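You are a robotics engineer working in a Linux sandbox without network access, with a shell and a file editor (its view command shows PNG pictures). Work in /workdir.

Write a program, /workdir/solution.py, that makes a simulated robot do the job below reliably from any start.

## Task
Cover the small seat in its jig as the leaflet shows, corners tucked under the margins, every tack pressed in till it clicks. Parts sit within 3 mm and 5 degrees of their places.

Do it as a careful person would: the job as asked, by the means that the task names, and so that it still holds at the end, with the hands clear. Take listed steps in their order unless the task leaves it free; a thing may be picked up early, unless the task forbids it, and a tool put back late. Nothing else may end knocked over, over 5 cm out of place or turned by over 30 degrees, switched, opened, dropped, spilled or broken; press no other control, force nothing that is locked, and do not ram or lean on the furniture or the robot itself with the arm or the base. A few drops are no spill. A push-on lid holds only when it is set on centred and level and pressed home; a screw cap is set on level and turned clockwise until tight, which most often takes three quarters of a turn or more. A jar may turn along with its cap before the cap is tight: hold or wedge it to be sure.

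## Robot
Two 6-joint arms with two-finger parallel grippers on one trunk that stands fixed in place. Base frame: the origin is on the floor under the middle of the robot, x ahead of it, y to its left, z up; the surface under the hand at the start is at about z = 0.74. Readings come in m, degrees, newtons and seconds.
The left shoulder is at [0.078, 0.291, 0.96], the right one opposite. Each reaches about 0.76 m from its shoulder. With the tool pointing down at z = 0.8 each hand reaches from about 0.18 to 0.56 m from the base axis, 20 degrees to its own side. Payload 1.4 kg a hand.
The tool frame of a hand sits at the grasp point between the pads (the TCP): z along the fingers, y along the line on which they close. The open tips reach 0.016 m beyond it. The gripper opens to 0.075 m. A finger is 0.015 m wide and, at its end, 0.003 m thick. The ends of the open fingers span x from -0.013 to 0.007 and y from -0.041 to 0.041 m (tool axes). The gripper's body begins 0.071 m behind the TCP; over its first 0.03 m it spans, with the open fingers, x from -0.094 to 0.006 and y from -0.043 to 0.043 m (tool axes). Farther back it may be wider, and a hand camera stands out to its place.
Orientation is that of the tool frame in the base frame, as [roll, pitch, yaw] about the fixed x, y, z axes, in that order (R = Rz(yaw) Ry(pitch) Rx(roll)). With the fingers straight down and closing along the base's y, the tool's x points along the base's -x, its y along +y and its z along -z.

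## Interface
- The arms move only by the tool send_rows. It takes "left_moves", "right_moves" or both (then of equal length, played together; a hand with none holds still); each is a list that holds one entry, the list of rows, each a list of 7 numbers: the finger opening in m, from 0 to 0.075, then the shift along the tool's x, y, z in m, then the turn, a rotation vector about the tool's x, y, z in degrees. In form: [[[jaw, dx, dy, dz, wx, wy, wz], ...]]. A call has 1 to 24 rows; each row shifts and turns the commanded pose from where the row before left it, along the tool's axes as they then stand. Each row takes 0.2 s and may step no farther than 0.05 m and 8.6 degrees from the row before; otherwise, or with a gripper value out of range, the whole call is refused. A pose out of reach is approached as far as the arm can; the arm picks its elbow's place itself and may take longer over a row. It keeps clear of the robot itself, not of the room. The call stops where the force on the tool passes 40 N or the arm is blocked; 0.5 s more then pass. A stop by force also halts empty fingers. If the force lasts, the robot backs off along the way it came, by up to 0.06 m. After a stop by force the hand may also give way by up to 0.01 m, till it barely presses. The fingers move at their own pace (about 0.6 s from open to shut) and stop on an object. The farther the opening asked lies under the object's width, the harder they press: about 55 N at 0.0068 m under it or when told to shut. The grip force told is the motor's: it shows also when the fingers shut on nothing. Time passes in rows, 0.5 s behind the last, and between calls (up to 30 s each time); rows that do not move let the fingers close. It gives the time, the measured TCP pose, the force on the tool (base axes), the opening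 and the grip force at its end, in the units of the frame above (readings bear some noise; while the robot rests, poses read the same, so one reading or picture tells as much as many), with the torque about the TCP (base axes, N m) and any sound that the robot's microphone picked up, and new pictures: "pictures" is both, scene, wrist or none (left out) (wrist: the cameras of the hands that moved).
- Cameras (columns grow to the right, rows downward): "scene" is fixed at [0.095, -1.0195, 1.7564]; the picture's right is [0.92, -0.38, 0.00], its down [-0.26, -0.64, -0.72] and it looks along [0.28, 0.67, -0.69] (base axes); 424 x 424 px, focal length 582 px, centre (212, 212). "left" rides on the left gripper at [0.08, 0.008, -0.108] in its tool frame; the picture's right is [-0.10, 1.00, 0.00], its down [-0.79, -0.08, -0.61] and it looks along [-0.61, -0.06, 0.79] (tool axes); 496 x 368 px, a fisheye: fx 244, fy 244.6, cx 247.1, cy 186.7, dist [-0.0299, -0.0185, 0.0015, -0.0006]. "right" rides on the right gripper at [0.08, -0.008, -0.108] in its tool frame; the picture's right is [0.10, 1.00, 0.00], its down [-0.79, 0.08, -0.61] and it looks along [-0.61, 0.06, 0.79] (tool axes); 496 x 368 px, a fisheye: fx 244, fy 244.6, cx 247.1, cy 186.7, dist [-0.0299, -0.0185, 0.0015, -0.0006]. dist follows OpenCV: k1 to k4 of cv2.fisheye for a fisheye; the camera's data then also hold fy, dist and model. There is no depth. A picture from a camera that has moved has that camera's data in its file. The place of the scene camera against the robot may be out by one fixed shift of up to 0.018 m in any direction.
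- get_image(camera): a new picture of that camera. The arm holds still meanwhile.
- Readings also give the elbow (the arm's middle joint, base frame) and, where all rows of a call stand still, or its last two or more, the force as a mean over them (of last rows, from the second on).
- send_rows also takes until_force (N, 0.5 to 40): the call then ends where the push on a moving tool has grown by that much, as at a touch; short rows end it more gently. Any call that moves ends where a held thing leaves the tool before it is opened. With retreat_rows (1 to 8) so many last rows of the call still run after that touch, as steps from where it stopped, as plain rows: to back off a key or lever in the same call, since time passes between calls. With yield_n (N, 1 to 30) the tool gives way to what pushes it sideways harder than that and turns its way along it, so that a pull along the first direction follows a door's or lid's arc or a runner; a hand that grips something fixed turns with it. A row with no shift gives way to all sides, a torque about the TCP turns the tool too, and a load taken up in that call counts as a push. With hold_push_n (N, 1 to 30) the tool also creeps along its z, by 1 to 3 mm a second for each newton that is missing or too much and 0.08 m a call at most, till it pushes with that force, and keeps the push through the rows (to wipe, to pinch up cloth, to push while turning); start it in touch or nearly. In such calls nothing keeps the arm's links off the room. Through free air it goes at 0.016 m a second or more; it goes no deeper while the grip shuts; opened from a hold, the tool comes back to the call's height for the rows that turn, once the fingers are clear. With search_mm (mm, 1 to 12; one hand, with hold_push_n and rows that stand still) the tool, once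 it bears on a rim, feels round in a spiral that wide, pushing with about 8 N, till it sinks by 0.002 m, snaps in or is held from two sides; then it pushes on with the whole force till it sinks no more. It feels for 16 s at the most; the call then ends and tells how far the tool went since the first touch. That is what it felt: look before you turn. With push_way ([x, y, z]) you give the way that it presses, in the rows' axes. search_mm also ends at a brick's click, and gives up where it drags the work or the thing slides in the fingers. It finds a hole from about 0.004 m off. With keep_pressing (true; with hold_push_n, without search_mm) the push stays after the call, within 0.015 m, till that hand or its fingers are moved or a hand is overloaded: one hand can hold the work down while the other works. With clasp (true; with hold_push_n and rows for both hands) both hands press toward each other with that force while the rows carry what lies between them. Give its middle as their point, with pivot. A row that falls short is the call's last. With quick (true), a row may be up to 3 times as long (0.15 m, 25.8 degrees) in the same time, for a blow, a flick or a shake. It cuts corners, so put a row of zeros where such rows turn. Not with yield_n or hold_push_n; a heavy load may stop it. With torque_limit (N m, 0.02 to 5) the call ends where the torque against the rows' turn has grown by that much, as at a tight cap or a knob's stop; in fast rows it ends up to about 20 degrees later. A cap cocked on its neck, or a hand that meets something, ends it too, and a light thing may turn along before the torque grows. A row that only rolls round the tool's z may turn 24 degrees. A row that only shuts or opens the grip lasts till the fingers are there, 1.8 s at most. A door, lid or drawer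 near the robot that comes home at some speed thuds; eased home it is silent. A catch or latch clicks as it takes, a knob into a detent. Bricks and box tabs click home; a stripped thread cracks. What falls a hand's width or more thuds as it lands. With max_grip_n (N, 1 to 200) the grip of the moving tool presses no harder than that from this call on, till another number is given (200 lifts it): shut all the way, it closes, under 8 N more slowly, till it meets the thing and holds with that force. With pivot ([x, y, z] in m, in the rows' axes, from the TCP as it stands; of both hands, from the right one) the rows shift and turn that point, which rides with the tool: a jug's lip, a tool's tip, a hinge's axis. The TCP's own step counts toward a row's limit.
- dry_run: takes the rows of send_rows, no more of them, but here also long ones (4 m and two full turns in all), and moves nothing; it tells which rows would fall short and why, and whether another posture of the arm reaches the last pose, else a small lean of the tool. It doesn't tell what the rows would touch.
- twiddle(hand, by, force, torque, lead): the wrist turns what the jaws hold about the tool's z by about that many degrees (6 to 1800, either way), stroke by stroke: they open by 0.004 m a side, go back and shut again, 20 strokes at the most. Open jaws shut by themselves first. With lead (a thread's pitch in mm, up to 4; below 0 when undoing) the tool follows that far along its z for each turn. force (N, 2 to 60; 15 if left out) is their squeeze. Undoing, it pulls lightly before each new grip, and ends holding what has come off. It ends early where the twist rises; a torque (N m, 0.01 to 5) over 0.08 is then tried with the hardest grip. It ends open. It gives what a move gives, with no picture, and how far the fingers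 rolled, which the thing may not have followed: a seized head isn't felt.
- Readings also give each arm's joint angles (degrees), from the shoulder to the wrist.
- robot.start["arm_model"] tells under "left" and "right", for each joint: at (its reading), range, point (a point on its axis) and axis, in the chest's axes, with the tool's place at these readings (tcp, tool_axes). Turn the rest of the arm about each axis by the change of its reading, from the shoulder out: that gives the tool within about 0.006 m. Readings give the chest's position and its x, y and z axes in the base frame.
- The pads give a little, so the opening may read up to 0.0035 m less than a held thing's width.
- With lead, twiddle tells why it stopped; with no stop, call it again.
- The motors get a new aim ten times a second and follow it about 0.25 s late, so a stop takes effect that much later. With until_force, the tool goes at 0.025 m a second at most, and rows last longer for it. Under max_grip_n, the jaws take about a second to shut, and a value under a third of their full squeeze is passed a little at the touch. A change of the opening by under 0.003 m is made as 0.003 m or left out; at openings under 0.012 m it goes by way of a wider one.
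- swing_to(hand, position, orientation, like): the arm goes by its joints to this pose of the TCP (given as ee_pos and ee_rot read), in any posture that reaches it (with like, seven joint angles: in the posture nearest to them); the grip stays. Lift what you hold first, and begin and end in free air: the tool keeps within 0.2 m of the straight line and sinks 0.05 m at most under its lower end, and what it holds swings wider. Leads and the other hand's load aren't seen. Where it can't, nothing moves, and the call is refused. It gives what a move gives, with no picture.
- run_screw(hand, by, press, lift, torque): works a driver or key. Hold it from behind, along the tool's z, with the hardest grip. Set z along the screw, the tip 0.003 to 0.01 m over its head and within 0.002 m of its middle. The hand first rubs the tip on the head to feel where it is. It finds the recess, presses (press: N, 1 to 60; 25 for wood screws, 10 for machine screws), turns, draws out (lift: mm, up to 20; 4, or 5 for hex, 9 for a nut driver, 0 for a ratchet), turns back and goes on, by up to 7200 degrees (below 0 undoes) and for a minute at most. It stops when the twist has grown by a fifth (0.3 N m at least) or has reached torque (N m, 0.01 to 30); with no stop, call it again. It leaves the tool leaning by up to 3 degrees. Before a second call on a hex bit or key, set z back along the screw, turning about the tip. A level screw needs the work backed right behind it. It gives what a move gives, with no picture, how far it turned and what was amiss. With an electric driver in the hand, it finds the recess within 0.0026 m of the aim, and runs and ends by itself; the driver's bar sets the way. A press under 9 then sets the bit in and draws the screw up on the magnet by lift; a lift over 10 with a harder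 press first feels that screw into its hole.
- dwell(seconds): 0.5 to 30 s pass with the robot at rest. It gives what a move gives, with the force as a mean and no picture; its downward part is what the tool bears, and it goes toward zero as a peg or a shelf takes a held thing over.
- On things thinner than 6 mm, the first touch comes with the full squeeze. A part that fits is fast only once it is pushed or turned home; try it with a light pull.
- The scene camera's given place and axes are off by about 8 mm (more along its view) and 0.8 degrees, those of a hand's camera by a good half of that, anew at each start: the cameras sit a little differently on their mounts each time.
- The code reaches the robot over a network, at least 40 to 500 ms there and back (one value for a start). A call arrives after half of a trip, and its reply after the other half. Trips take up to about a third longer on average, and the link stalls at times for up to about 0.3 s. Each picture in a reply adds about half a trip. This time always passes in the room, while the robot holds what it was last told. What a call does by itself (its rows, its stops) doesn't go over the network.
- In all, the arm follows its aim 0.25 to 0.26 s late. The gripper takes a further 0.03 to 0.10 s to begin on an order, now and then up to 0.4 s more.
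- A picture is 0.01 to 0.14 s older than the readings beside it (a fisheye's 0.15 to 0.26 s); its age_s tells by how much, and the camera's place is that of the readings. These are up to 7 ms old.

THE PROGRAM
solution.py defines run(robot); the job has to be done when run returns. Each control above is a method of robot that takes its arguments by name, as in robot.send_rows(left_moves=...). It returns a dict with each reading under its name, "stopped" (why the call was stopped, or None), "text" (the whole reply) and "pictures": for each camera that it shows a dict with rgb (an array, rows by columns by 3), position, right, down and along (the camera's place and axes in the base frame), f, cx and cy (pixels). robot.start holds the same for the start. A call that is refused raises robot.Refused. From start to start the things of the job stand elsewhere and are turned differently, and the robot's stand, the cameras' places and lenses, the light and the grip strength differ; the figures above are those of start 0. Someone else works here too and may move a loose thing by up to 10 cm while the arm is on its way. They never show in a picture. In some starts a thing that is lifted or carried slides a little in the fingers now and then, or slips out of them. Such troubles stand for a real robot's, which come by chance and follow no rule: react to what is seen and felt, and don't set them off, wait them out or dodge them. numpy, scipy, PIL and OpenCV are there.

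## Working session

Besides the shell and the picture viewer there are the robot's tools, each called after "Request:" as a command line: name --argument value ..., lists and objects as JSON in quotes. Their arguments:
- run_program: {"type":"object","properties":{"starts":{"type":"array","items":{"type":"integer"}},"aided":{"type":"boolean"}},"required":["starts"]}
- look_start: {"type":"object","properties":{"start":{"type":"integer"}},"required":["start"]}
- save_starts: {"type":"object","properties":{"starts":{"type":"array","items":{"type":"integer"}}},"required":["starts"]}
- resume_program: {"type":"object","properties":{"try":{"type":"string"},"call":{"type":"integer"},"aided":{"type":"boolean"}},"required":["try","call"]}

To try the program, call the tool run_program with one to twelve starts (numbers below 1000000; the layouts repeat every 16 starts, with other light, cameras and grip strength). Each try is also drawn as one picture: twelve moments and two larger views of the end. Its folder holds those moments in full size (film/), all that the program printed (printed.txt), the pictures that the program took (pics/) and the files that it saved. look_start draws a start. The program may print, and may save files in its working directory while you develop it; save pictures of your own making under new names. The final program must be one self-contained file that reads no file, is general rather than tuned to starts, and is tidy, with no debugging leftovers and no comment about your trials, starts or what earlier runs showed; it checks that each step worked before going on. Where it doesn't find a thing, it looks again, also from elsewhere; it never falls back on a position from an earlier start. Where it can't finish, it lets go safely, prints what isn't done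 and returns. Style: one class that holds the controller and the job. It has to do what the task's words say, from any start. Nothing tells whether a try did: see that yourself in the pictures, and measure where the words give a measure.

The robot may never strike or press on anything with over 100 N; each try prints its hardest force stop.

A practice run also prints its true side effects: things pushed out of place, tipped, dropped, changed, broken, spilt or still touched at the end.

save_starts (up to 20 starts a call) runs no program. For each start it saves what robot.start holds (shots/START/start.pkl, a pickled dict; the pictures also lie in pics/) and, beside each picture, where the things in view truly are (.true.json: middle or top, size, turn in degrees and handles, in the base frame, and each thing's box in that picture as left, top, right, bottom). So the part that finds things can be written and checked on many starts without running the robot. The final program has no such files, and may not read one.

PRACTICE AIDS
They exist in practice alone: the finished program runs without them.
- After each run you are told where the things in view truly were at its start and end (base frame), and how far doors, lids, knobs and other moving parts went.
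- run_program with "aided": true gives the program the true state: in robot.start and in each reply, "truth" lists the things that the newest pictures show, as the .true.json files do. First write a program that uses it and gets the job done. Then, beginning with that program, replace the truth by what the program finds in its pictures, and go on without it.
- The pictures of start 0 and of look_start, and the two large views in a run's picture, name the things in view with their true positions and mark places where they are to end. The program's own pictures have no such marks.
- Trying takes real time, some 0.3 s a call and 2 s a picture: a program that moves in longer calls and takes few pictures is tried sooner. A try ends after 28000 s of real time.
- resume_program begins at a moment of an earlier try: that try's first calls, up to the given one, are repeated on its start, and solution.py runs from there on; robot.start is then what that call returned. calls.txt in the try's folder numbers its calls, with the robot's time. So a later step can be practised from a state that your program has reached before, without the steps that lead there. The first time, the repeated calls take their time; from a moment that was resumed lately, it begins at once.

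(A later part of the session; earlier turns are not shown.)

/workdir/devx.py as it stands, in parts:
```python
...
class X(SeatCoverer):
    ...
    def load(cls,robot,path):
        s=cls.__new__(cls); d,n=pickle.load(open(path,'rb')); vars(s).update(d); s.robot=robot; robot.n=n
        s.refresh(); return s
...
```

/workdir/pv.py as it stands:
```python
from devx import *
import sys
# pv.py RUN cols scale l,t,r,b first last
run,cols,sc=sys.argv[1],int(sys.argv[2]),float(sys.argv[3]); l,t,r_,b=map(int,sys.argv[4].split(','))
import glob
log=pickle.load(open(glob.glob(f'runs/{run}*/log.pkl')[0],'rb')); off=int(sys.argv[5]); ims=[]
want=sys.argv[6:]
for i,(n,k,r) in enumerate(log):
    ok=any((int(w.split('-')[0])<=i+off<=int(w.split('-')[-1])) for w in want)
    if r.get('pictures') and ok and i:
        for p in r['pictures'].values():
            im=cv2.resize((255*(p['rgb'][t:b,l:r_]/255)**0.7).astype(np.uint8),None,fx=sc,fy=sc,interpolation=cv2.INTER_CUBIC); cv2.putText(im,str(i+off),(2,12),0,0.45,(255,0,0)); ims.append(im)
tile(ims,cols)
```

```bash
cd /workdir && python3 - <<'EOF'
import pickle,collections,glob,re
c=collections.Counter()
for f in sorted(glob.glob('runs/*/log.pkl')):
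    try: log=pickle.load(open(f,'rb'))
    except Exception as e: continue
    for e in log:
        r=e[2] if isinstance(e,tuple) and len(e)>2 else None
        if isinstance(r,dict) and 'text' in r:
            for l in r['text'].split('\n'):
                k=re.sub(r'\d+','N',l.split(':')[0]); k=k.replace('left','S').replace('right','S')
                c[k+(':'+re.sub(r'[\d.]+','N',l.split(':',1)[1])[:90] if 'stopped' in k else '')]+=1
for k,v in c.items(): print(v,k)
EOF
python3 pv.py 031 4 3 200,90,300,190 175 178-190
```

```text
2864 time_s
5728 S_ee_pos
5728 S_ee_rot
5728 S_contact_force
5728 S_ft_torque
5728 S_width
5728 S_grip_force
5728 S_joint angles
5728 S_elbow
2864 chest position
2864 chest axes
2836 S joints allow a turn about the tool's z of
15 S hand out of reach, approached as far as the arm can
3012 S_mean force
38 taken
15 heard
2 the S forearm leant on something, up to N N
1 stopped in row N (S hand): the force on the tool changed by as much as was asked; the commanded pose now lies on the
1 every row is in reach
3 S hand would fall short
17 stopped in row N (S hand): the held thing left the tool; the commanded pose is now the measured one
13 stops so far
3 stopped in row N (S hand): the arm was blocked (hand on something outside); the commanded pose is now the measured o
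4 S_still pressing with
1 stopped in row N (S hand): the arm was blocked; the commanded pose is now the measured one
```

View /workdir/runs/031_start0/film.png

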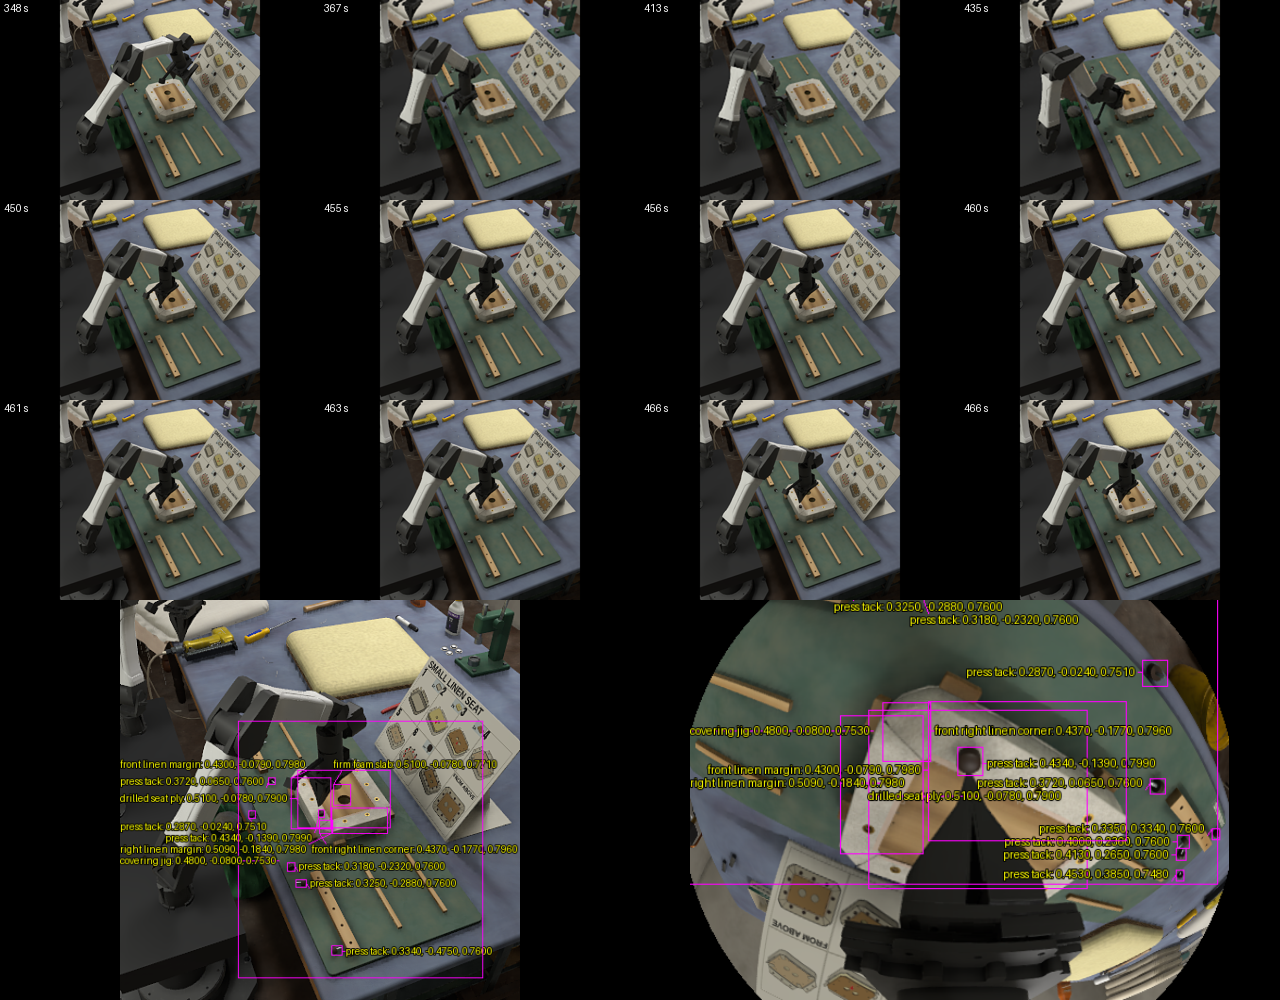

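```bash
cd /workdir && ls && grep -rh -i "heard" runs/*/printed.txt runs/*/calls.txt runs/*/out.txt 2>/dev/null | cut -c1-200 | sort | uniq -c | head -20; cat solution.py | head -80
```

```text
__pycache__
alltacks.pkl
cal1.py
cal2.py
core.py
dev.py
devx.py
jl.py
kin.py
lg.py
mont.py
o.sh
old_core1.py
old_core2.py
old_core3.py
old_core4.py
old_core5.py
pics
pv.py
reach.py
runs
shots
so.sh
solution.py
start0
t1.py
t10.py
t11.py
t12.py
t13.py
t14.py
t15.py
t16.py
t17.py
t18.py
t19.py
t2.py
t20.py
t21.py
t22.py
t23.py
t24.py
t25.py
t3.py
t4.py
t5.py
t6.py
t7.py
t8.py
t9.py
v
vis.py
      1 #38 down t 115.7 p [-3.5 -1.2 59.1] lag [-2.3  0.8  3.5] F [ 1.4898 -0.7214  1.5   ] w 0.0286 7.7 heard: thud
      1 #43 put t 85.7 p [-174.4  -68.2   37.1] lag [-7.  -0.8 19.2] F [-4.1 -1.8 12.1] w 0.0212 20.3 heard: thud
      1 #45 down t 125.0 p [-2.8 -0.1 62.7] lag [ 3.1  0.9 20.3] F [-12.4854  -2.8487  14.8   ] w 0.0201 17.2 heard: thud
      1 #55 down  t 154.9 p [-2.8 -2.8 72.8] lag [0. 0. 0.] F [-1.7019  0.8963 -1.8   ] w 0.022 7.7 heard: thud stopped in row 11 (left hand): the held thing left the tool; the commanded pose is now the measu
import sys; sys.path.insert(0,'/workdir')
from devx import *
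def job(r):
    s=X.load(r,'/workdir/runs/027_start0/held.pkl'); VERB[0]=0
    A=s.arms['right']; L=s.arms['left']
    def tr():
        T=r.get_image(camera='scene')['truth']
        say('     ',[(t['name'][:12],np.round(s.loc(t['centre'])*1000).tolist(),t.get('tilt'),t.get('now')) for t in T if ('tack' in t['name'] and t['centre'][2]>0.78) or 'ply' in t['name'] or 'front linen' in t['name']])
    s.insert_tack(A,s.held,3); s.save('stood')
    top=s.hole_place(3)+0.012*UP; pos,rot=s.press_pose(A,top)
    s.travel(A,pos+0.025*UP,rot,jaw=0.); s.look(A); s.settle(A,pos+0.004*UP,rot,rows=3); s.rep(A,'over'); tr()
    s.nudge(A,-0.006*UP,step=0.002); s.rep(A,'touch')
    q=A.now.q; p0,_,points,axes=forward(A,q); lever=p0+s.heading@(top-s.tool(A)[0])-points
    bend=np.cross(axes,lever)@(-UP)/STIFFNESS; say(np.degrees(bend))
    for F in (12,20,26,31,35,38,41,44):
        s.send(A,s.rows_to(A,*forward(A,q+F*bend)[:2],0.02),rest=3); s.rep(A,f'push {F}'); tr()
        if s.reply['stopped']: break
    if not s.reply['stopped']: s.send(A,s.rows_to(A,*forward(A,q)[:2],0.02)); s.rep(A,'off')
    s.nudge(A,0.04*UP); s.rep(A,'up'); tr()
def run(robot): main(robot,job)
```

```bash
cd /workdir && cat devx.py
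```

```text
import sys, pickle, os, traceback
sys.path.insert(0,'/workdir')
from core import *
np.set_printoptions(precision=4,suppress=True,linewidth=200)
class Rec:
    "records calls"
    def __init__(s,robot):
        s.r=robot; s.start=robot.start; s.Refused=robot.Refused; s.log=[('start',{},robot.start)]; s.n=0; s.truth=robot.start.get('truth')
    def __getattr__(s,name):
        def f(**k):
            r=getattr(s.r,name)(**k); s.n+=1; s.log.append((name,k,r))
            if 'truth' in r: s.truth=r['truth']
            return r
        return f
OUT=None
def say(*a):
    global OUT
    if OUT is None: OUT=open('out.txt','w')
    print(*a,file=OUT,flush=True)
class X(SeatCoverer):
    def tru(s,name):
        return [t for t in s.robot.truth if name in t['name']]
    def loc(s,c): return np.array(c)-s.J()
    def rep(s,arm,tag=''):
        p,R=s.tool(arm); r=s.reply
        extra=[l for l in r['text'].split('\n') if not l.startswith(('left','right','chest','time_s'))]
        say(f'#{s.robot.n}',tag,'t',r['time_s'],'p',np.round(p*1000,1),'lag',np.round((arm.now.pos-arm.aim[0])*1000,1),'F',arm.force.round(),'w',arm.width,*extra)
    def note(s,arm,tag,*a):
        if tag=='held' and a[0] is not None: a=(np.round(a[0][0]*1000,1),np.degrees(rotvec(a[0][1])).round(1))
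        if tag in QUIET: return
        if a and isinstance(a[0],Bag):
            p,R=s.tool(arm); h=p+R@a[0].head; ax=R@a[0].axis; s.rep(arm,tag+' '+' '.join(str(x) for x in a[1:])); s.near(h+0.007*ax,ax); return
        s.rep(arm,tag+' '+' '.join(str(x) for x in a))
        if tag in ('found',): s.slabs()
    def near(s,p,ax=None):
        if s.robot.truth and s.tru('tack'):
            t=min(s.tru('tack'),key=lambda t:np.linalg.norm(s.loc(t['centre'])-p)); say('      mid',np.round(p*1000,1),'' if ax is None else round(np.degrees(np.arccos(-ax[2]))),'truth',np.round(s.loc(t['centre'])*1000),t['tilt'],t['yaw'])
    def flaps(s): say('   flaps',{t['name'].replace(' linen',''):t['now'] for t in s.tru('linen') if 'now' in t})
    def save(s,name):
        d={k:v for k,v in vars(s).items() if k!='robot'}
        for v in s.sightings: v.rgb=None
        pickle.dump((d,s.robot.n),open(name+'.pkl','wb')); say('CHECKPOINT',name,s.robot.n)
    @classmethod
    def load(cls,robot,path):
        s=cls.__new__(cls); d,n=pickle.load(open(path,'rb')); vars(s).update(d); s.robot=robot; robot.n=n
        s.refresh(); return s
    def refresh(s):
        f=SeatCoverer.__new__(SeatCoverer); f.robot=Bag(start=pickle.load(open('/workdir/runs/015_start0/log.pkl','rb'))[0][2]); SeatCoverer.__init__(f,f.robot)
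        for k,v in vars(f).items():
            if not hasattr(s,k): setattr(s,k,v)
        for n in ('foam','ply'):
            for k,v in vars(getattr(f,n)).items():
                if k not in ('part','covered'): setattr(getattr(s,n),k,v)
        s.fixtures=FIXTURES+BATTENS
        for n in ('foam','ply'):
            if s.ply.covered: s.boxes.pop(n,None)
        for fl in s.corners+s.margins:
            if not hasattr(fl,'tries'): fl.tries=0
        for n,a in f.arms.items():
            for k,v in vars(a).items():
                if not hasattr(s.arms[n],k): setattr(s.arms[n],k,v)
    def snap(s,side): return s.robot.get_image(camera=side)
    def learn(s,v,m):
        arm=s.arms[v.side]; p0=s.tool(arm)[0]; n=SeatCoverer.learn(s,v,m)
        if VERB[0]: say('   look',v.side,len(m),n,'jump',np.round((s.tool(arm)[0]-p0)*1000,1))
        return n
    def slabs(s):
        if s.robot.truth: say('      truth',[(t['name'][:9],np.round((np.array(t['centre'])-s.J())*1000).tolist(),t['yaw'],t['tilt']) for t in s.tru('foam')+s.tru('ply')],{t['name'].replace(' linen',''):t['now'] for t in s.tru('linen') if abs(t.get('now',-35)+35)>1})
    def J(s):
        c=np.array([[x,y,0.752] for x in (0.46,0.51,0.56) for y in (0.02,-0.03,-0.08,-0.13,-0.18)])
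        return c[np.linalg.norm(c-s.origin,axis=1).argmin()]
VERB=[1]; QUIET={'held','entry','down','corner','pressed','fold'}
def main(robot,f):
    import core; core.print=say
    rec=Rec(robot)
    try: f(rec)
    except Exception: say(traceback.format_exc()); print('EXC')
    finally: pickle.dump(rec.log,open('log.pkl','wb'))
def cam_at(s,arm,cam,R):
    return np.array(cam)-R@arm.camera_pos,R

def draw_tacks(s,views,found,name,K=3):
    ims=[]
    for v,ts in zip(views,found):
        for t in ts:
            c=project(v,t.head); x,y=int(c[0]),int(c[1]); r=30
            im=cv2.getRectSubPix(v.rgb,(2*r+1,2*r+1),(x,y)); im=cv2.resize((255*(im/255)**0.7).astype(np.uint8),None,fx=K,fy=K,interpolation=cv2.INTER_CUBIC)
            e1=unit(np.cross(t.axis,[0.3,0.2,1])); e2=np.cross(t.axis,e1); A=np.linspace(0,2*np.pi,24)[:,None]
            f=lambda P:((project(v,P)-[x-r,y-r]+0.5)*K-0.5).round().astype(np.int32)
            for k in (-1,1):
                for u in f(t.head+k*HEAD_HALF*t.axis+HEAD_RADIUS*(np.cos(A)*e1+np.sin(A)*e2)): cv2.circle(im,tuple(map(int,u)),0,(255,0,0))
            cv2.polylines(im,[f(t.head+np.outer([HEAD_HALF,PIN_END],t.axis))],False,(255,0,0))
            cv2.putText(im,'%.2f %d %d %d'%(t.score,*(t.head*1000).round()),(0,10),0,0.4,(255,255,0)); ims.append(im)
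    while len(ims)%10: ims.append(0*ims[0])
    cv2.imwrite(name,np.vstack([np.hstack(ims[i:i+10]) for i in range(0,len(ims),10)])[...,::-1])

class Replay:
    "plays the replies of a logged run back"
    class Refused(Exception): pass
    def __init__(s,run):
        s.log=pickle.load(open(f'/workdir/runs/{run}/log.pkl','rb')); s.start=s.log[0][2]; s.i=0; s.n=0; s.truth=s.start.get('truth')
    def __getattr__(s,name):
        if name.startswith('__'): raise AttributeError(name)
        def f(**k):
            s.i+=1; s.n+=1
            if s.i>=len(s.log): raise StopIteration
            r=s.log[s.i][2]; s.truth=r.get('truth',s.truth); return r
        return f
def show_marks(s,v,marks=None):
    im=(255*(v.rgb/255)**0.8).astype(np.uint8).copy()
    for m in (v.marks if marks is None else marks): cv2.circle(im,tuple(int(round(u)) for u in m[2]),5,(255,0,0),1)
    return im
def tile(ims,cols,name='/workdir/v/a.png'):
    ims=list(ims)
    while len(ims)%cols: ims.append(0*ims[0])
    cv2.imwrite(name,np.vstack([np.hstack(ims[i:i+cols]) for i in range(0,len(ims),cols)])[...,::-1])

class P(X):
    "plays only the pictures of a logged run back"
    def travel(s,*a,**k): pass
    def send(s,*a,**k): return s.reply
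    def picture(s,arm):
        r=s.robot
        while True:
            r.i+=1; r.n=r.i; name,k,rep=r.log[r.i]; s.take(rep); r.truth=rep.get('truth',r.truth)
            nxt=r.log[r.i+1] if r.i+1<len(r.log) else None
            if rep.get('pictures') and not (nxt and nxt[1].get('pictures')): break
        side=list(rep['pictures'])[0]
        return s.make_view(s.arms[side],rep['pictures'][side])
```

```bash
cd /workdir && wc -l core.py && sed -n 1,420p core.py
```

```text
1592 core.py
from itertools import islice, product
from types import SimpleNamespace as Bag

import cv2
import numpy as np
from scipy.linalg import solve_triangular
from scipy.spatial.transform import Rotation

SIDES = ('left', 'right')
JOINTS = [0, 1, 3, 4, 5, 6]
UP = np.array([0., 0., 1.])
TIP = 0.016

# The jig's frame: origin on the mat under the middle of the seat, x away from the robot, z up.
RACK_HOLES = np.array([(-0.145, s * 0.305 + k * 0.045, 0.015) for s in (1, -1) for k in range(-2, 3)])
PLY_HOLES = np.array([(s * 0.076, k * 0.06, 0.) for s in (1, -1) for k in (-1, 0, 1)]
                     + [(s * 0.03, k * 0.101, 0.) for s in (1, -1) for k in (1, -1)])

FINGER_HOLES = np.array([(0., 0.029, 0.), (0., -0.029, 0.)])
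FINGER_HOLE_RADIUS, EYELET_RADIUS, EYELET_OUT, FLAP_LENGTH = 0.016, 0.0057, 0.0205, 0.035
LEANS = [(0, 0, 0)] + [(0, k, 0) for k in (-21, -14, -7, 7, 14, 21)] + [(k, 0, 0) for k in (-16, -8, 8, 16)]
SLAB_CORNERS = np.array([(i * 0.094, k * 0.119, 0.) for i in (1, -1) for k in (1, -1)])
CIRCLE = np.array([(np.cos(a), np.sin(a)) for a in np.arange(32) * np.pi / 16])
TABLE, TABLE_EDGE, MAT_FRONT, MAT_SIDE = -0.012, -0.236, -0.21, 0.44
FIXTURES = [(TABLE_EDGE, 1, -1, 1, -1, TABLE), (MAT_FRONT, 0.15, -MAT_SIDE, MAT_SIDE, -1, 0),
            (-0.157, -0.133, 0.1925, 0.4175, -1, 0.015), (-0.157, -0.133, -0.4175, -0.1925, -1, 0.015),
            (0.16, 1, -0.22, 0.22, -1, 0.06), (0.185, 1, -0.22, 0.22, -1, 0.14), (0.22, 1, -0.22, 0.22, -1, 0.32)]
MAT_COLOUR = np.array([74., 90., 78.], np.float32)
HEAD_RADIUS, HEAD_HALF, PIN_RADIUS, PIN_END = 0.008, 0.004, 0.0018, 0.018
GRIP_WIDTHS = {'head': 0.015, 'pin': 0.0028, 'ends': 0.021}
STEEP, CARRY, RIM = 33, 0.098, 0.046
SURVEY = [(-0.05, 0.3, 0.13, 0, 5), (-0.12, 0.3, 0.09, 0, 0), (-0.11, 0.28, 0.1, 60, 10), (-0.11, 0.3, 0.1, -70, 5),
          (-0.03, 0.305, 0.1, 0, 25), (-0.13, 0.22, 0.09, -20, -15), (-0.1, 0.16, 0.14, -50, 10),
          (-0.08, 0.08, 0.16, -35, 25), (-0.03, 0.04, 0.14, -25, 38)]
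BATTENS = [(x - 0.008, x + 0.008, y - 0.11, y + 0.11, -1, 0.008) for x in (-0.035, 0.085) for y in (0.305, -0.305)]
FINGERTIP = np.array([0.005, 0., 0.0165])

# A finger's outline in the tool's axes: x, z and its thickness there.
FINGER = np.array([(0.006, -0.051, 0.023), (0.006, -0.03, 0.014), (0.006, -0.015, 0.008), (0.006, -0.006, 0.006),
                   (0.006, 0., 0.0045), (0.006, 0.005, 0.0037), (0.006, 0.01, 0.003), (0.006, 0.0145, 0.0025),
                   (0.002, 0.0165, 0.0025), (-0.004, 0.0165, 0.0025), (-0.009, 0.014, 0.0025), (-0.013, 0.011, 0.003),
                   (-0.018, 0.007, 0.0035), (-0.024, 0.002, 0.0045), (-0.033, -0.005, 0.006), (-0.048, -0.017, 0.009),
                   (-0.07, -0.034, 0.016), (-0.092, -0.051, 0.023)])
SHUT_FINGERS = np.vstack([np.linspace(a, b, 6)[:, [0, 2, 1]] * [1, side, 1] for a, b in zip(FINGER, FINGER[1:])
                          for side in (1, -1)])
# Balls (x, y, z, radius) that cover the rest of the hand: the rail, the motor, the wrist and the camera.
HAND = np.array([(x, y, -0.08, 0.02) for x in (-0.012, -0.044, -0.078) for y in (-0.032, 0, 0.032)]
                + [(-0.044, 0, -0.125, 0.036), (-0.044, 0, -0.19, 0.055), (0.086, 0, -0.117, 0.012)]
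                + [(x, 0, -0.12, 0.008) for x in (0.01, 0.035, 0.06)])

# An arm's errors: joint zeros, camera shift and turn, base shift and tilt, sag, link lengths, play, lens.
ZERO, SHIFT, TURN, BASE, TILT, SAG, LINK, PLAY, LENS = (
    slice(a, b) for a, b in zip((0, 6, 9, 12, 15, 17, 21, 23, 26), (6, 9, 12, 15, 17, 21, 23, 26, 29)))
ARM_PRIOR = np.r_[np.zeros(17), np.radians([0.03, 0.1, 0.8, 0.8]), 0, 0, np.radians([0.11, 0.04, 0.04]), 0, 0.5, 0.5]
ARM_SPREAD = np.r_[np.radians([2, 1, 1, 1.5, 1.5, 4]), 0.005, 0.003, 0.006, np.radians([0.4] * 3), [0.015] * 3,
                   np.radians([1, 1]), np.radians([0.08, 0.12, 0.4, 1]), 0.001, 0.001, np.radians([0.05] * 3),
                   0.002, 0.4, 0.4]
STIFFNESS = np.array([80., 80., 80., 10., 10., 10.])
QUIVER = np.radians([1.8, 2.4, 1.2])
SLACK = np.radians([0.06, 0.04, 0.05, 0.1, 0.08, 0.08])


def unit(v):
    v = np.asarray(v, float)
    return v / np.linalg.norm(v, axis=-1, keepdims=True)


def skew(v):
    return np.array([[0, -v[2], v[1]], [v[2], 0, -v[0]], [-v[1], v[0], 0]])


def turn(v):
    """The rotation matrix of a rotation vector."""
    return cv2.Rodrigues(np.asarray(v, float))[0]


def rotvec(rot):
    return Rotation.from_matrix(rot).as_rotvec()


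def squared(rot):
    u, _, v = np.linalg.svd(rot)
    return u @ v


def about_z(degrees):
    return turn(UP * np.radians(degrees))


def wrap(degrees):
    return (degrees + 180) % 360 - 180


def bearing(v):
    return np.degrees(np.arctan2(v[1], v[0]))


def attitude(yaw=0., pitch=0., roll=0.):
    """A tool that faces along yaw, its fingers swung forward by pitch and to the right by roll."""
    return (about_z(yaw) @ turn([-np.radians(roll), 0, 0]) @ turn([0, -np.radians(pitch), 0])
            @ np.diag([-1., 1., -1.]))


def forward(arm, q):
    """Tool place and axes, joint points and joint axes at the joint angles q (radians)."""
    rot, shift, points, axes = np.eye(3), np.zeros(3), [], []
    for point, axis, angle in zip(arm.points, arm.axes, q - arm.q0):
        points.append(rot @ point + shift)
        axes.append(rot @ axis)
        rot = rot @ turn(axis * angle)
        shift = points[-1] - rot @ point
    return rot @ arm.tcp + shift, rot @ arm.tool, np.array(points), np.array(axes)


def inverse(arm, pos, rot, q):
    """Joint angles near q for a tool pose, or None."""
    last = np.inf
    for _ in range(40):
        p, r, points, axes = forward(arm, q)
        miss = np.r_[pos - p, 0.2 * rotvec(rot @ r.T)]
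        size = np.linalg.norm(miss)
        if size < 2e-5:
            return q
        if abs(last - size) < 1e-5:
            break
        last = size
        jac = np.vstack([np.cross(axes, p - points).T, 0.2 * axes.T])
        step = np.linalg.solve(jac.T @ jac + 1e-6 * np.eye(6), jac.T @ miss)
        q = np.clip(q + step * min(1, 0.5 / np.abs(step).max()), arm.low, arm.high)
    return None


def weight_torques(rot, points, axes):
    """About what the arm's own weight puts on joints two to five."""
    masses = [((points[1] + points[2]) / 2, 1.3), ((points[2] + points[3]) / 2, 1.0), (points[3], 0.4),
              (points[4], 0.4), (points[5] + 0.03 * rot[:, 2], 0.7)]
    torques = []
    for j in range(1, 5):
        lever = sum(mass * (place - points[j]) for place, mass in masses[j - 1:])
        torques.append(9.81 * (axes[j, 1] * lever[0] - axes[j, 0] * lever[1]))
    return np.array(torques)


def to_pixels(lens, points):
    """Pixels of points that are given in the camera's axes."""
    r = np.hypot(points[..., 0], points[..., 1]) + 1e-12
    angle = np.arctan2(r, points[..., 2])
    if lens.dist is None:
        bent = np.tan(np.minimum(angle, 1.5))
    else:
        bent = angle * np.polyval(np.r_[lens.dist[::-1], 1], np.minimum(angle, 1.6) ** 2)
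    return points[..., :2] * (bent / r)[..., None] * lens.focal + lens.centre


def to_rays(lens, pixels):
    m = (np.asarray(pixels, float) - lens.centre) / lens.focal
    bent = np.linalg.norm(m, axis=-1) + 1e-12
    angle = np.arctan(bent)
    if lens.dist is not None:
        for _ in range(8):
            angle = bent / np.polyval(np.r_[lens.dist[::-1], 1], angle ** 2)
    return np.concatenate([m * (np.sin(angle) / bent)[..., None], np.cos(angle)[..., None]], -1)


def project(view, points):
    return to_pixels(view.lens, (np.asarray(points, float) - view.pos) @ view.rot)


def on_level(view, pixels, z):
    rays = to_rays(view.lens, pixels) @ view.rot.T
    return view.pos + rays * ((z - view.pos[2]) / np.minimum(rays[..., 2], -1e-6))[..., None]


def sample(image, pixels):
    flat = np.asarray(pixels, np.float32).reshape(-1, 2)
    grid = np.resize(flat, (-(-len(flat) // 1024), 1024, 2))
    values = cv2.remap(image, grid, None, cv2.INTER_LINEAR)
    return values.reshape(-1, *image.shape[2:])[:len(flat)].reshape(*np.shape(pixels)[:-1], *image.shape[2:])


def wood_holes(rgb):
    """Middles of the small dark spots that have wood all round."""
    red = rgb[..., 0]
    ground = cv2.blur(cv2.morphologyEx(rgb, cv2.MORPH_CLOSE, cv2.getStructuringElement(cv2.MORPH_ELLIPSE, (17, 17))),
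                      (5, 5))
    woody = (ground[..., 0] > 1.1 * ground[..., 1]) & (ground[..., 1] > 1.15 * ground[..., 2]) & (ground[..., 0] > 40)
    count, labels, boxes, _ = cv2.connectedComponentsWithStats(((red < 0.7 * ground[..., 0]) & woody).astype(np.uint8))
    found = []
    for i in range(1, count):
        x, y, w, h, area = boxes[i]
        if area < 3 or max(w, h) > 18 or min(x, y, red.shape[1] - x - w, red.shape[0] - y - h) < 4:
            continue
        window = np.s_[y - 3:y + h + 3, x - 3:x + w + 3]
        spot = (labels[window] == i).astype(np.uint8)
        inner = cv2.dilate(spot, np.ones((3, 3)))
        ring = rgb[window][cv2.dilate(spot, np.ones((5, 5))) > inner]
        level = np.median(ring[:, 0]) + 1e-6
        wood = (ring[:, 0] > 1.08 * ring[:, 1]) & (ring[:, 1] > 1.12 * ring[:, 2])
        weight = np.clip(0.92 - red[window] / level, 0, 0.45) * inner
        if wood.mean() > 0.95 and ring[:, 0].min() > 0.7 * level and weight.sum() > 1:
            rows, columns = np.mgrid[window]
            found.append([(weight * columns).sum() / weight.sum(), (weight * rows).sum() / weight.sum()])
    return np.array(found).reshape(-1, 2)


def match_pattern(pattern, seen, turns, reach, tolerance):
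    """Lay a flat pattern on seen points: (score, pairs, turn, shift) of the best fit."""
    best = (0, [], 0, np.zeros(2))
    middle = pattern.mean(0)
    for angle in turns if len(seen) else ():
        turned = (pattern - middle) @ about_z(angle)[:2, :2].T + middle
        offsets = seen[None] - turned[:, None]
        shifts = offsets.reshape(-1, 2)
        shifts = shifts[np.linalg.norm(shifts, axis=1) < reach]
        if not len(shifts):
            continue
        gaps = np.linalg.norm(offsets[None] - shifts[:, None, None], axis=-1)
        scores = np.clip(1 - (gaps.min(2) / tolerance) ** 2, 0, 1).sum(1) - 0.3 * np.linalg.norm(shifts, axis=1) / reach
        k = scores.argmax()
        if scores[k] > best[0]:
            pairs = [(i, row.argmin()) for i, row in enumerate(gaps[k]) if row.min() < tolerance]
            best = (scores[k], pairs, angle, shifts[k])
    return best


def ramp(values, low, high):
    return np.clip((values - low) / (high - low), 0, 1)


def looks_like(stuff, rgb):
    """From 0 to 1, how well colours fit foam, ply or linen."""
    red, green, blue = np.moveaxis(np.log(rgb + 4), -1, 0)
    if stuff == 'foam':
        return ramp(green - blue, 0.15, 0.25) * ramp(np.abs(red - green), 0.17, 0.12) * ramp(green, 3.9, 4.3)
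    if stuff == 'ply':
        return ramp(red - blue, 0.36, 0.5) * ramp(red - green, 0.1, 0.17) * ramp(red, 3.7, 4.1)
    return ramp(np.abs(red - blue), 0.42, 0.3) * ramp(red - green, -0.12, -0.07) * ramp(green, 3.7, 4.1)


def ring_map(view, centre, axes, radius, reach, stuff):
    """Places in a plane round a centre, and how much each looks like the middle of a round opening in some stuff."""
    size = int(8 * reach / radius) + 1
    places = centre + np.mgrid[-size - 10:size + 11, -size - 10:size + 11].transpose(1, 2, 0) @ axes * radius / 8
    pixels = project(view, places)
    rgb, free = sample(view.rgb, pixels), sample(view.free, pixels)
    colour, weight = np.log(rgb + 10), looks_like(stuff, rgb) * free
    total = 0
    for way in CIRCLE:
        inner, outer = (np.s_[i:i + 2 * size + 1, k:k + 2 * size + 1]
                        for i, k in (10 + np.round(r * way).astype(int) for r in (6.3, 9.9)))
        total += weight[outer] * free[inner] * np.tanh(np.linalg.norm(colour[outer] - colour[inner], axis=-1) / 0.35)
    return places[10:-10, 10:-10].reshape(-1, 3), cv2.blur(total / len(CIRCLE), (2, 2)).ravel()


def ring_middle(view, centre, axes, radius):
    """The exact middle of a round edge and the share of it that shows."""
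    radii = radius * np.linspace(0.6, 1.4, 33)
    middles = (radii[1:] + radii[:-1]) / 2
    for width in (0.3, 0.2, 0.2):
        pixels = project(view, centre + radii[:, None, None] * (CIRCLE @ axes))
        rgb = sample(view.rgb, pixels)
        slopes = np.linalg.norm(np.diff(rgb, axis=0), axis=-1) * np.exp(-((middles / radius - 1) / width) ** 2 / 2)[:, None]
        edges = middles @ slopes ** 4 / ((slopes ** 4).sum(0) + 1e-9) - radius
        shows = sample(view.free, pixels[8:-8]).all(0) & (slopes.sum(0) > 0.1 * np.linalg.norm(rgb[-1], axis=-1))
        weights, design = 1. * shows, np.c_[CIRCLE, np.ones(len(CIRCLE))]
        for _ in range(4):
            fit = np.linalg.solve((design.T * weights) @ design + np.diag([0.01, 0.01, 3]), (design.T * weights) @ edges)
            weights = shows / (1 + ((edges - design @ fit) / 0.0005) ** 2)
        centre = centre + fit[:2] @ axes
    return centre, weights.mean()


def outline_fit(view, slab, pos, rot):
    """Correct a slab's pose by its outline in a picture; None if too little of the outline fits."""
    stuff = looks_like(slab.name, cv2.GaussianBlur(view.rgb, (0, 0), 0.7)).astype(np.float32)
    sides = [(way, half, length) for way, half, length in zip(np.eye(3)[:2], slab.half, slab.half[::-1] - 0.03)]
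    outward = np.array([sign * way for way, _, _ in sides for sign in (1, -1) for _ in range(15)])
    edges = np.array([sign * half * way + along * np.cross(UP, way) for way, half, length in sides for sign in (1, -1)
                      for along in np.linspace(-length, length, 15)])
    fit = np.zeros(6)
    for reach in (40, 30, 18, 10, 6, 6):
        spread = np.array([0.004, 1e-5, 0.001, 1e-4, 0.1, 1e-4] if reach > 10 else [0.004, 0.001, 0.002, 0.005, 0.1, 0.01])
        middle, axes = pos + fit[:3], turn(fit[3:]) @ rot
        faced = ((axes.T @ (view.pos - middle) - edges) * outward).sum(1) > 0
        points = middle + (edges - np.outer(faced, slab.thickness * UP)) @ axes.T
        pixels = project(view, points)
        slopes = np.stack([project(view, points + step) - pixels for step in 1e-6 * np.eye(3)], -1) / 1e-6
        normals = unit(np.einsum('nij,nj->ni', slopes, np.cross(UP, outward) @ axes.T))[:, ::-1] * [1, -1]
        normals *= np.sign(((pixels - project(view, middle)) * normals).sum(1))[:, None]
        steps = np.arange(-reach - 3, reach + 3.1, 0.5)
        lines = pixels[:, None] + steps[:, None] * normals[:, None]
        values, free = sample(stuff, lines), sample(view.free, lines)
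        falls = (values[:, :-8] - values[:, 8:]) * free[:, :-8] * free[:, 8:]
        falls = cv2.blur(falls, (7, 1)) * (1 - 0.3 * np.abs(steps[4:-4]) / reach)
        pulls = np.einsum('ni,nij->nj', normals, slopes)
        jac = np.c_[pulls, np.cross(points - middle, pulls)]
        miss, step = steps[4:-4][falls.argmax(1)], np.zeros(6)
        for blur in (reach, reach / 3, reach / 6):
            weights = (falls.max(1) > 0.4) / (1 + ((miss - jac @ step) / blur) ** 2) ** 2
            normal = (jac.T * weights) @ jac + np.diag(spread ** -2.)
            step = np.linalg.solve(normal, (jac.T * weights) @ miss - fit / spread ** 2)
        fit += step
    return (pos + fit[:3], turn(fit[3:]) @ rot) if weights.sum() > 15 else None


def hand_balls(jaw):
    """The hand as balls (x, y, z, radius) in the tool's axes."""
    x, z, thickness = FINGER.T
    return np.vstack([np.c_[x, side * (jaw / 2 + part * thickness), z, 0 * z] for side in (1, -1) for part in (0, 1)]
                     + [HAND])


def slab_hold(pitch, roll, depth):
    """The tool's pose over the middle of a slab's top that has the fingertips in the middle of its holes."""
    rot = attitude(0, pitch, roll)
    outline = FINGER[:, :2] @ rot[:, ::2].T
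    rim = outline[:, 2].min() + depth
    lowest = outline[:, 2].argmin()
    ends = [[np.interp(rim, half[:, 2], half[:, k]) for k in range(3)] for half in (outline[lowest:], outline[lowest::-1])]
    return -np.mean(ends, 0), rot


def bounds(points, margin):
    """The box under and round some points."""
    low, high = np.min(points, 0) - margin, np.max(points, 0) + margin
    return low[0], high[0], low[1], high[1], -1, high[2]


def box_gaps(points, boxes):
    """Distances from points to boxes (x, x, y, y, z, z); below zero inside."""
    outside = np.maximum(boxes[:, 0::2] - points[:, None], points[:, None] - boxes[:, 1::2])
    return np.linalg.norm(np.maximum(outside, 0), axis=-1) + np.minimum(outside.max(-1), 0)


def tack_gaps(points, tack):
    along = (points - tack.head) @ tack.axis
    across = np.linalg.norm(points - tack.head - along[:, None] * tack.axis, axis=1)
    outside = np.c_[np.abs(along) - HEAD_HALF, across - HEAD_RADIUS]
    head = np.linalg.norm(np.maximum(outside, 0), axis=1) + np.minimum(outside.max(1), 0)
    return np.minimum(head, np.hypot(along - np.clip(along, 0, PIN_END - PIN_RADIUS), across) - PIN_RADIUS)


def tack_extent(axis, way):
    """How far a tack reaches from the middle of its head along a direction."""
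    share = axis @ way
    return max(HEAD_HALF * abs(share) + HEAD_RADIUS * np.sqrt(max(1 - share ** 2, 0)), PIN_END * share)


def finger_extent(rot, way):
    """How far the fingers reach from the tool's point along a direction."""
    return (FINGER[:, :2] @ (way @ rot)[::2]).max()


def tack_axis(yaw, rise):
    yaw, rise = np.radians(yaw), np.radians(rise)
    return np.stack([np.cos(yaw) * np.cos(rise), np.sin(yaw) * np.cos(rise), np.sin(rise) + 0 * yaw], -1)


def tack_match(patch, heads, axes):
    """How much of a patch each tack pose (the head's middle, the way of the pin) explains; about 1 at best."""
    offsets = heads - patch.eye
    scale = (patch.distance / (offsets @ patch.ray))[:, None]
    spots = (patch.grid[None] - (offsets @ patch.plane.T * scale)[:, None]) / scale[..., None]
    flat = axes @ patch.plane.T + 1e-9
    side_on, facing = np.linalg.norm(flat, axis=1)[:, None], -(axes @ patch.ray)[:, None]
    flat = flat / side_on
    along = spots[..., 0] * flat[:, :1] + spots[..., 1] * flat[:, 1:]
    across = np.abs(spots[..., 1] * flat[:, :1] - spots[..., 0] * flat[:, 1:])
    bulge = np.abs(facing) * np.sqrt(np.maximum(HEAD_RADIUS ** 2 - across ** 2, 0))
    head = ramp(np.maximum(across - HEAD_RADIUS, np.abs(along) - HEAD_HALF * side_on - bulge), 0.0007, -0.0007)
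    nearest = np.clip(along, HEAD_HALF * side_on, (PIN_END - PIN_RADIUS) * side_on)
    pin = ramp(np.hypot(along - nearest, across) - PIN_RADIUS, 0.0007, -0.0007)
    pin = pin * (1 - head * (facing < 0))
    return (head * (1 - pin)) @ patch.head + pin @ patch.pin


def make_flap(name, pivot, inward, half):
    """A piece of linen that turns about a level line: upright at 0 degrees, folded in at 90."""
    pivot, inward = np.array(pivot, float), unit(inward)
    axis = np.cross(UP, inward)
    eyelets = [(hole @ axis) * axis + EYELET_OUT * UP for hole in PLY_HOLES if (hole - pivot) @ inward < 0.021]
    return Bag(name=name, pivot=pivot, inward=inward, axis=axis, half=half, eyelets=np.array(eyelets), part=None,
               tries=0)


class Trouble(Exception):
    """A step that didn't work."""


class SeatCoverer:
    def __init__(self, robot):
        self.robot = robot
        self.reply = robot.start
        self.arms = {side: self.make_arm(side, k) for k, side in enumerate(SIDES)}
        self.origin, self.heading = np.array([0.5, 0., 0.752]), np.eye(3)
        self.prior, self.spread = np.tile(ARM_PRIOR, 2), np.tile(ARM_SPREAD, 2)
        self.fit = self.prior.copy()
        self.covariance = np.diag(self.spread ** 2)
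        self.sightings, self.tacks, self.fixtures, self.active = [], [], [], None
        self.boxes = {'anything': (-0.25, 1, -1, 1, -1, 0.12)}
        self.foam = Bag(name='foam', part=None, home=np.array([0.025, 0.305, 0.038]), floor=0.004, seated=0.034, thickness=0.03,
                        half=np.array([0.091, 0.1175]), depth=0.014, squeeze=12, drop=0.016,
                        halfway=np.array([0.007, 0.272, 0.008]))
        self.ply = Bag(name='ply', part=None, home=np.array([0.025, -0.305, 0.017]), floor=0.034, seated=0.043, thickness=0.009,
                       half=np.array([0.0935, 0.119]), depth=0.012, squeeze=35, drop=0.,
                       halfway=np.array([0.007, -0.272, 0.008]), covered=False)
        self.corners = [make_flap(f'{x} {y} corner', (i * 0.085, k * 0.11, 0.044), (-i, -k, 0), 0.01)
                        for x, i in (('back', 1), ('front', -1)) for y, k in (('left', 1), ('right', -1))]
        self.margins = [make_flap('back margin', (0.0965, 0, 0.046), (-1, 0, 0), 0.095),
                        make_flap('left margin', (0, 0.1215, 0.046), (0, -1, 0), 0.07),
                        make_flap('right margin', (0, -0.1215, 0.046), (0, 1, 0), 0.07),
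                        make_flap('front margin', (-0.0965, 0, 0.046), (1, 0, 0), 0.095)]
        self.take(robot.start)
        for arm in self.arms.values():
            arm.aim = arm.now.pos, arm.now.rot

    # ---------------------------------------------------------------- the arms and their errors

    def make_arm(self, side, index):
        start = self.robot.start
```

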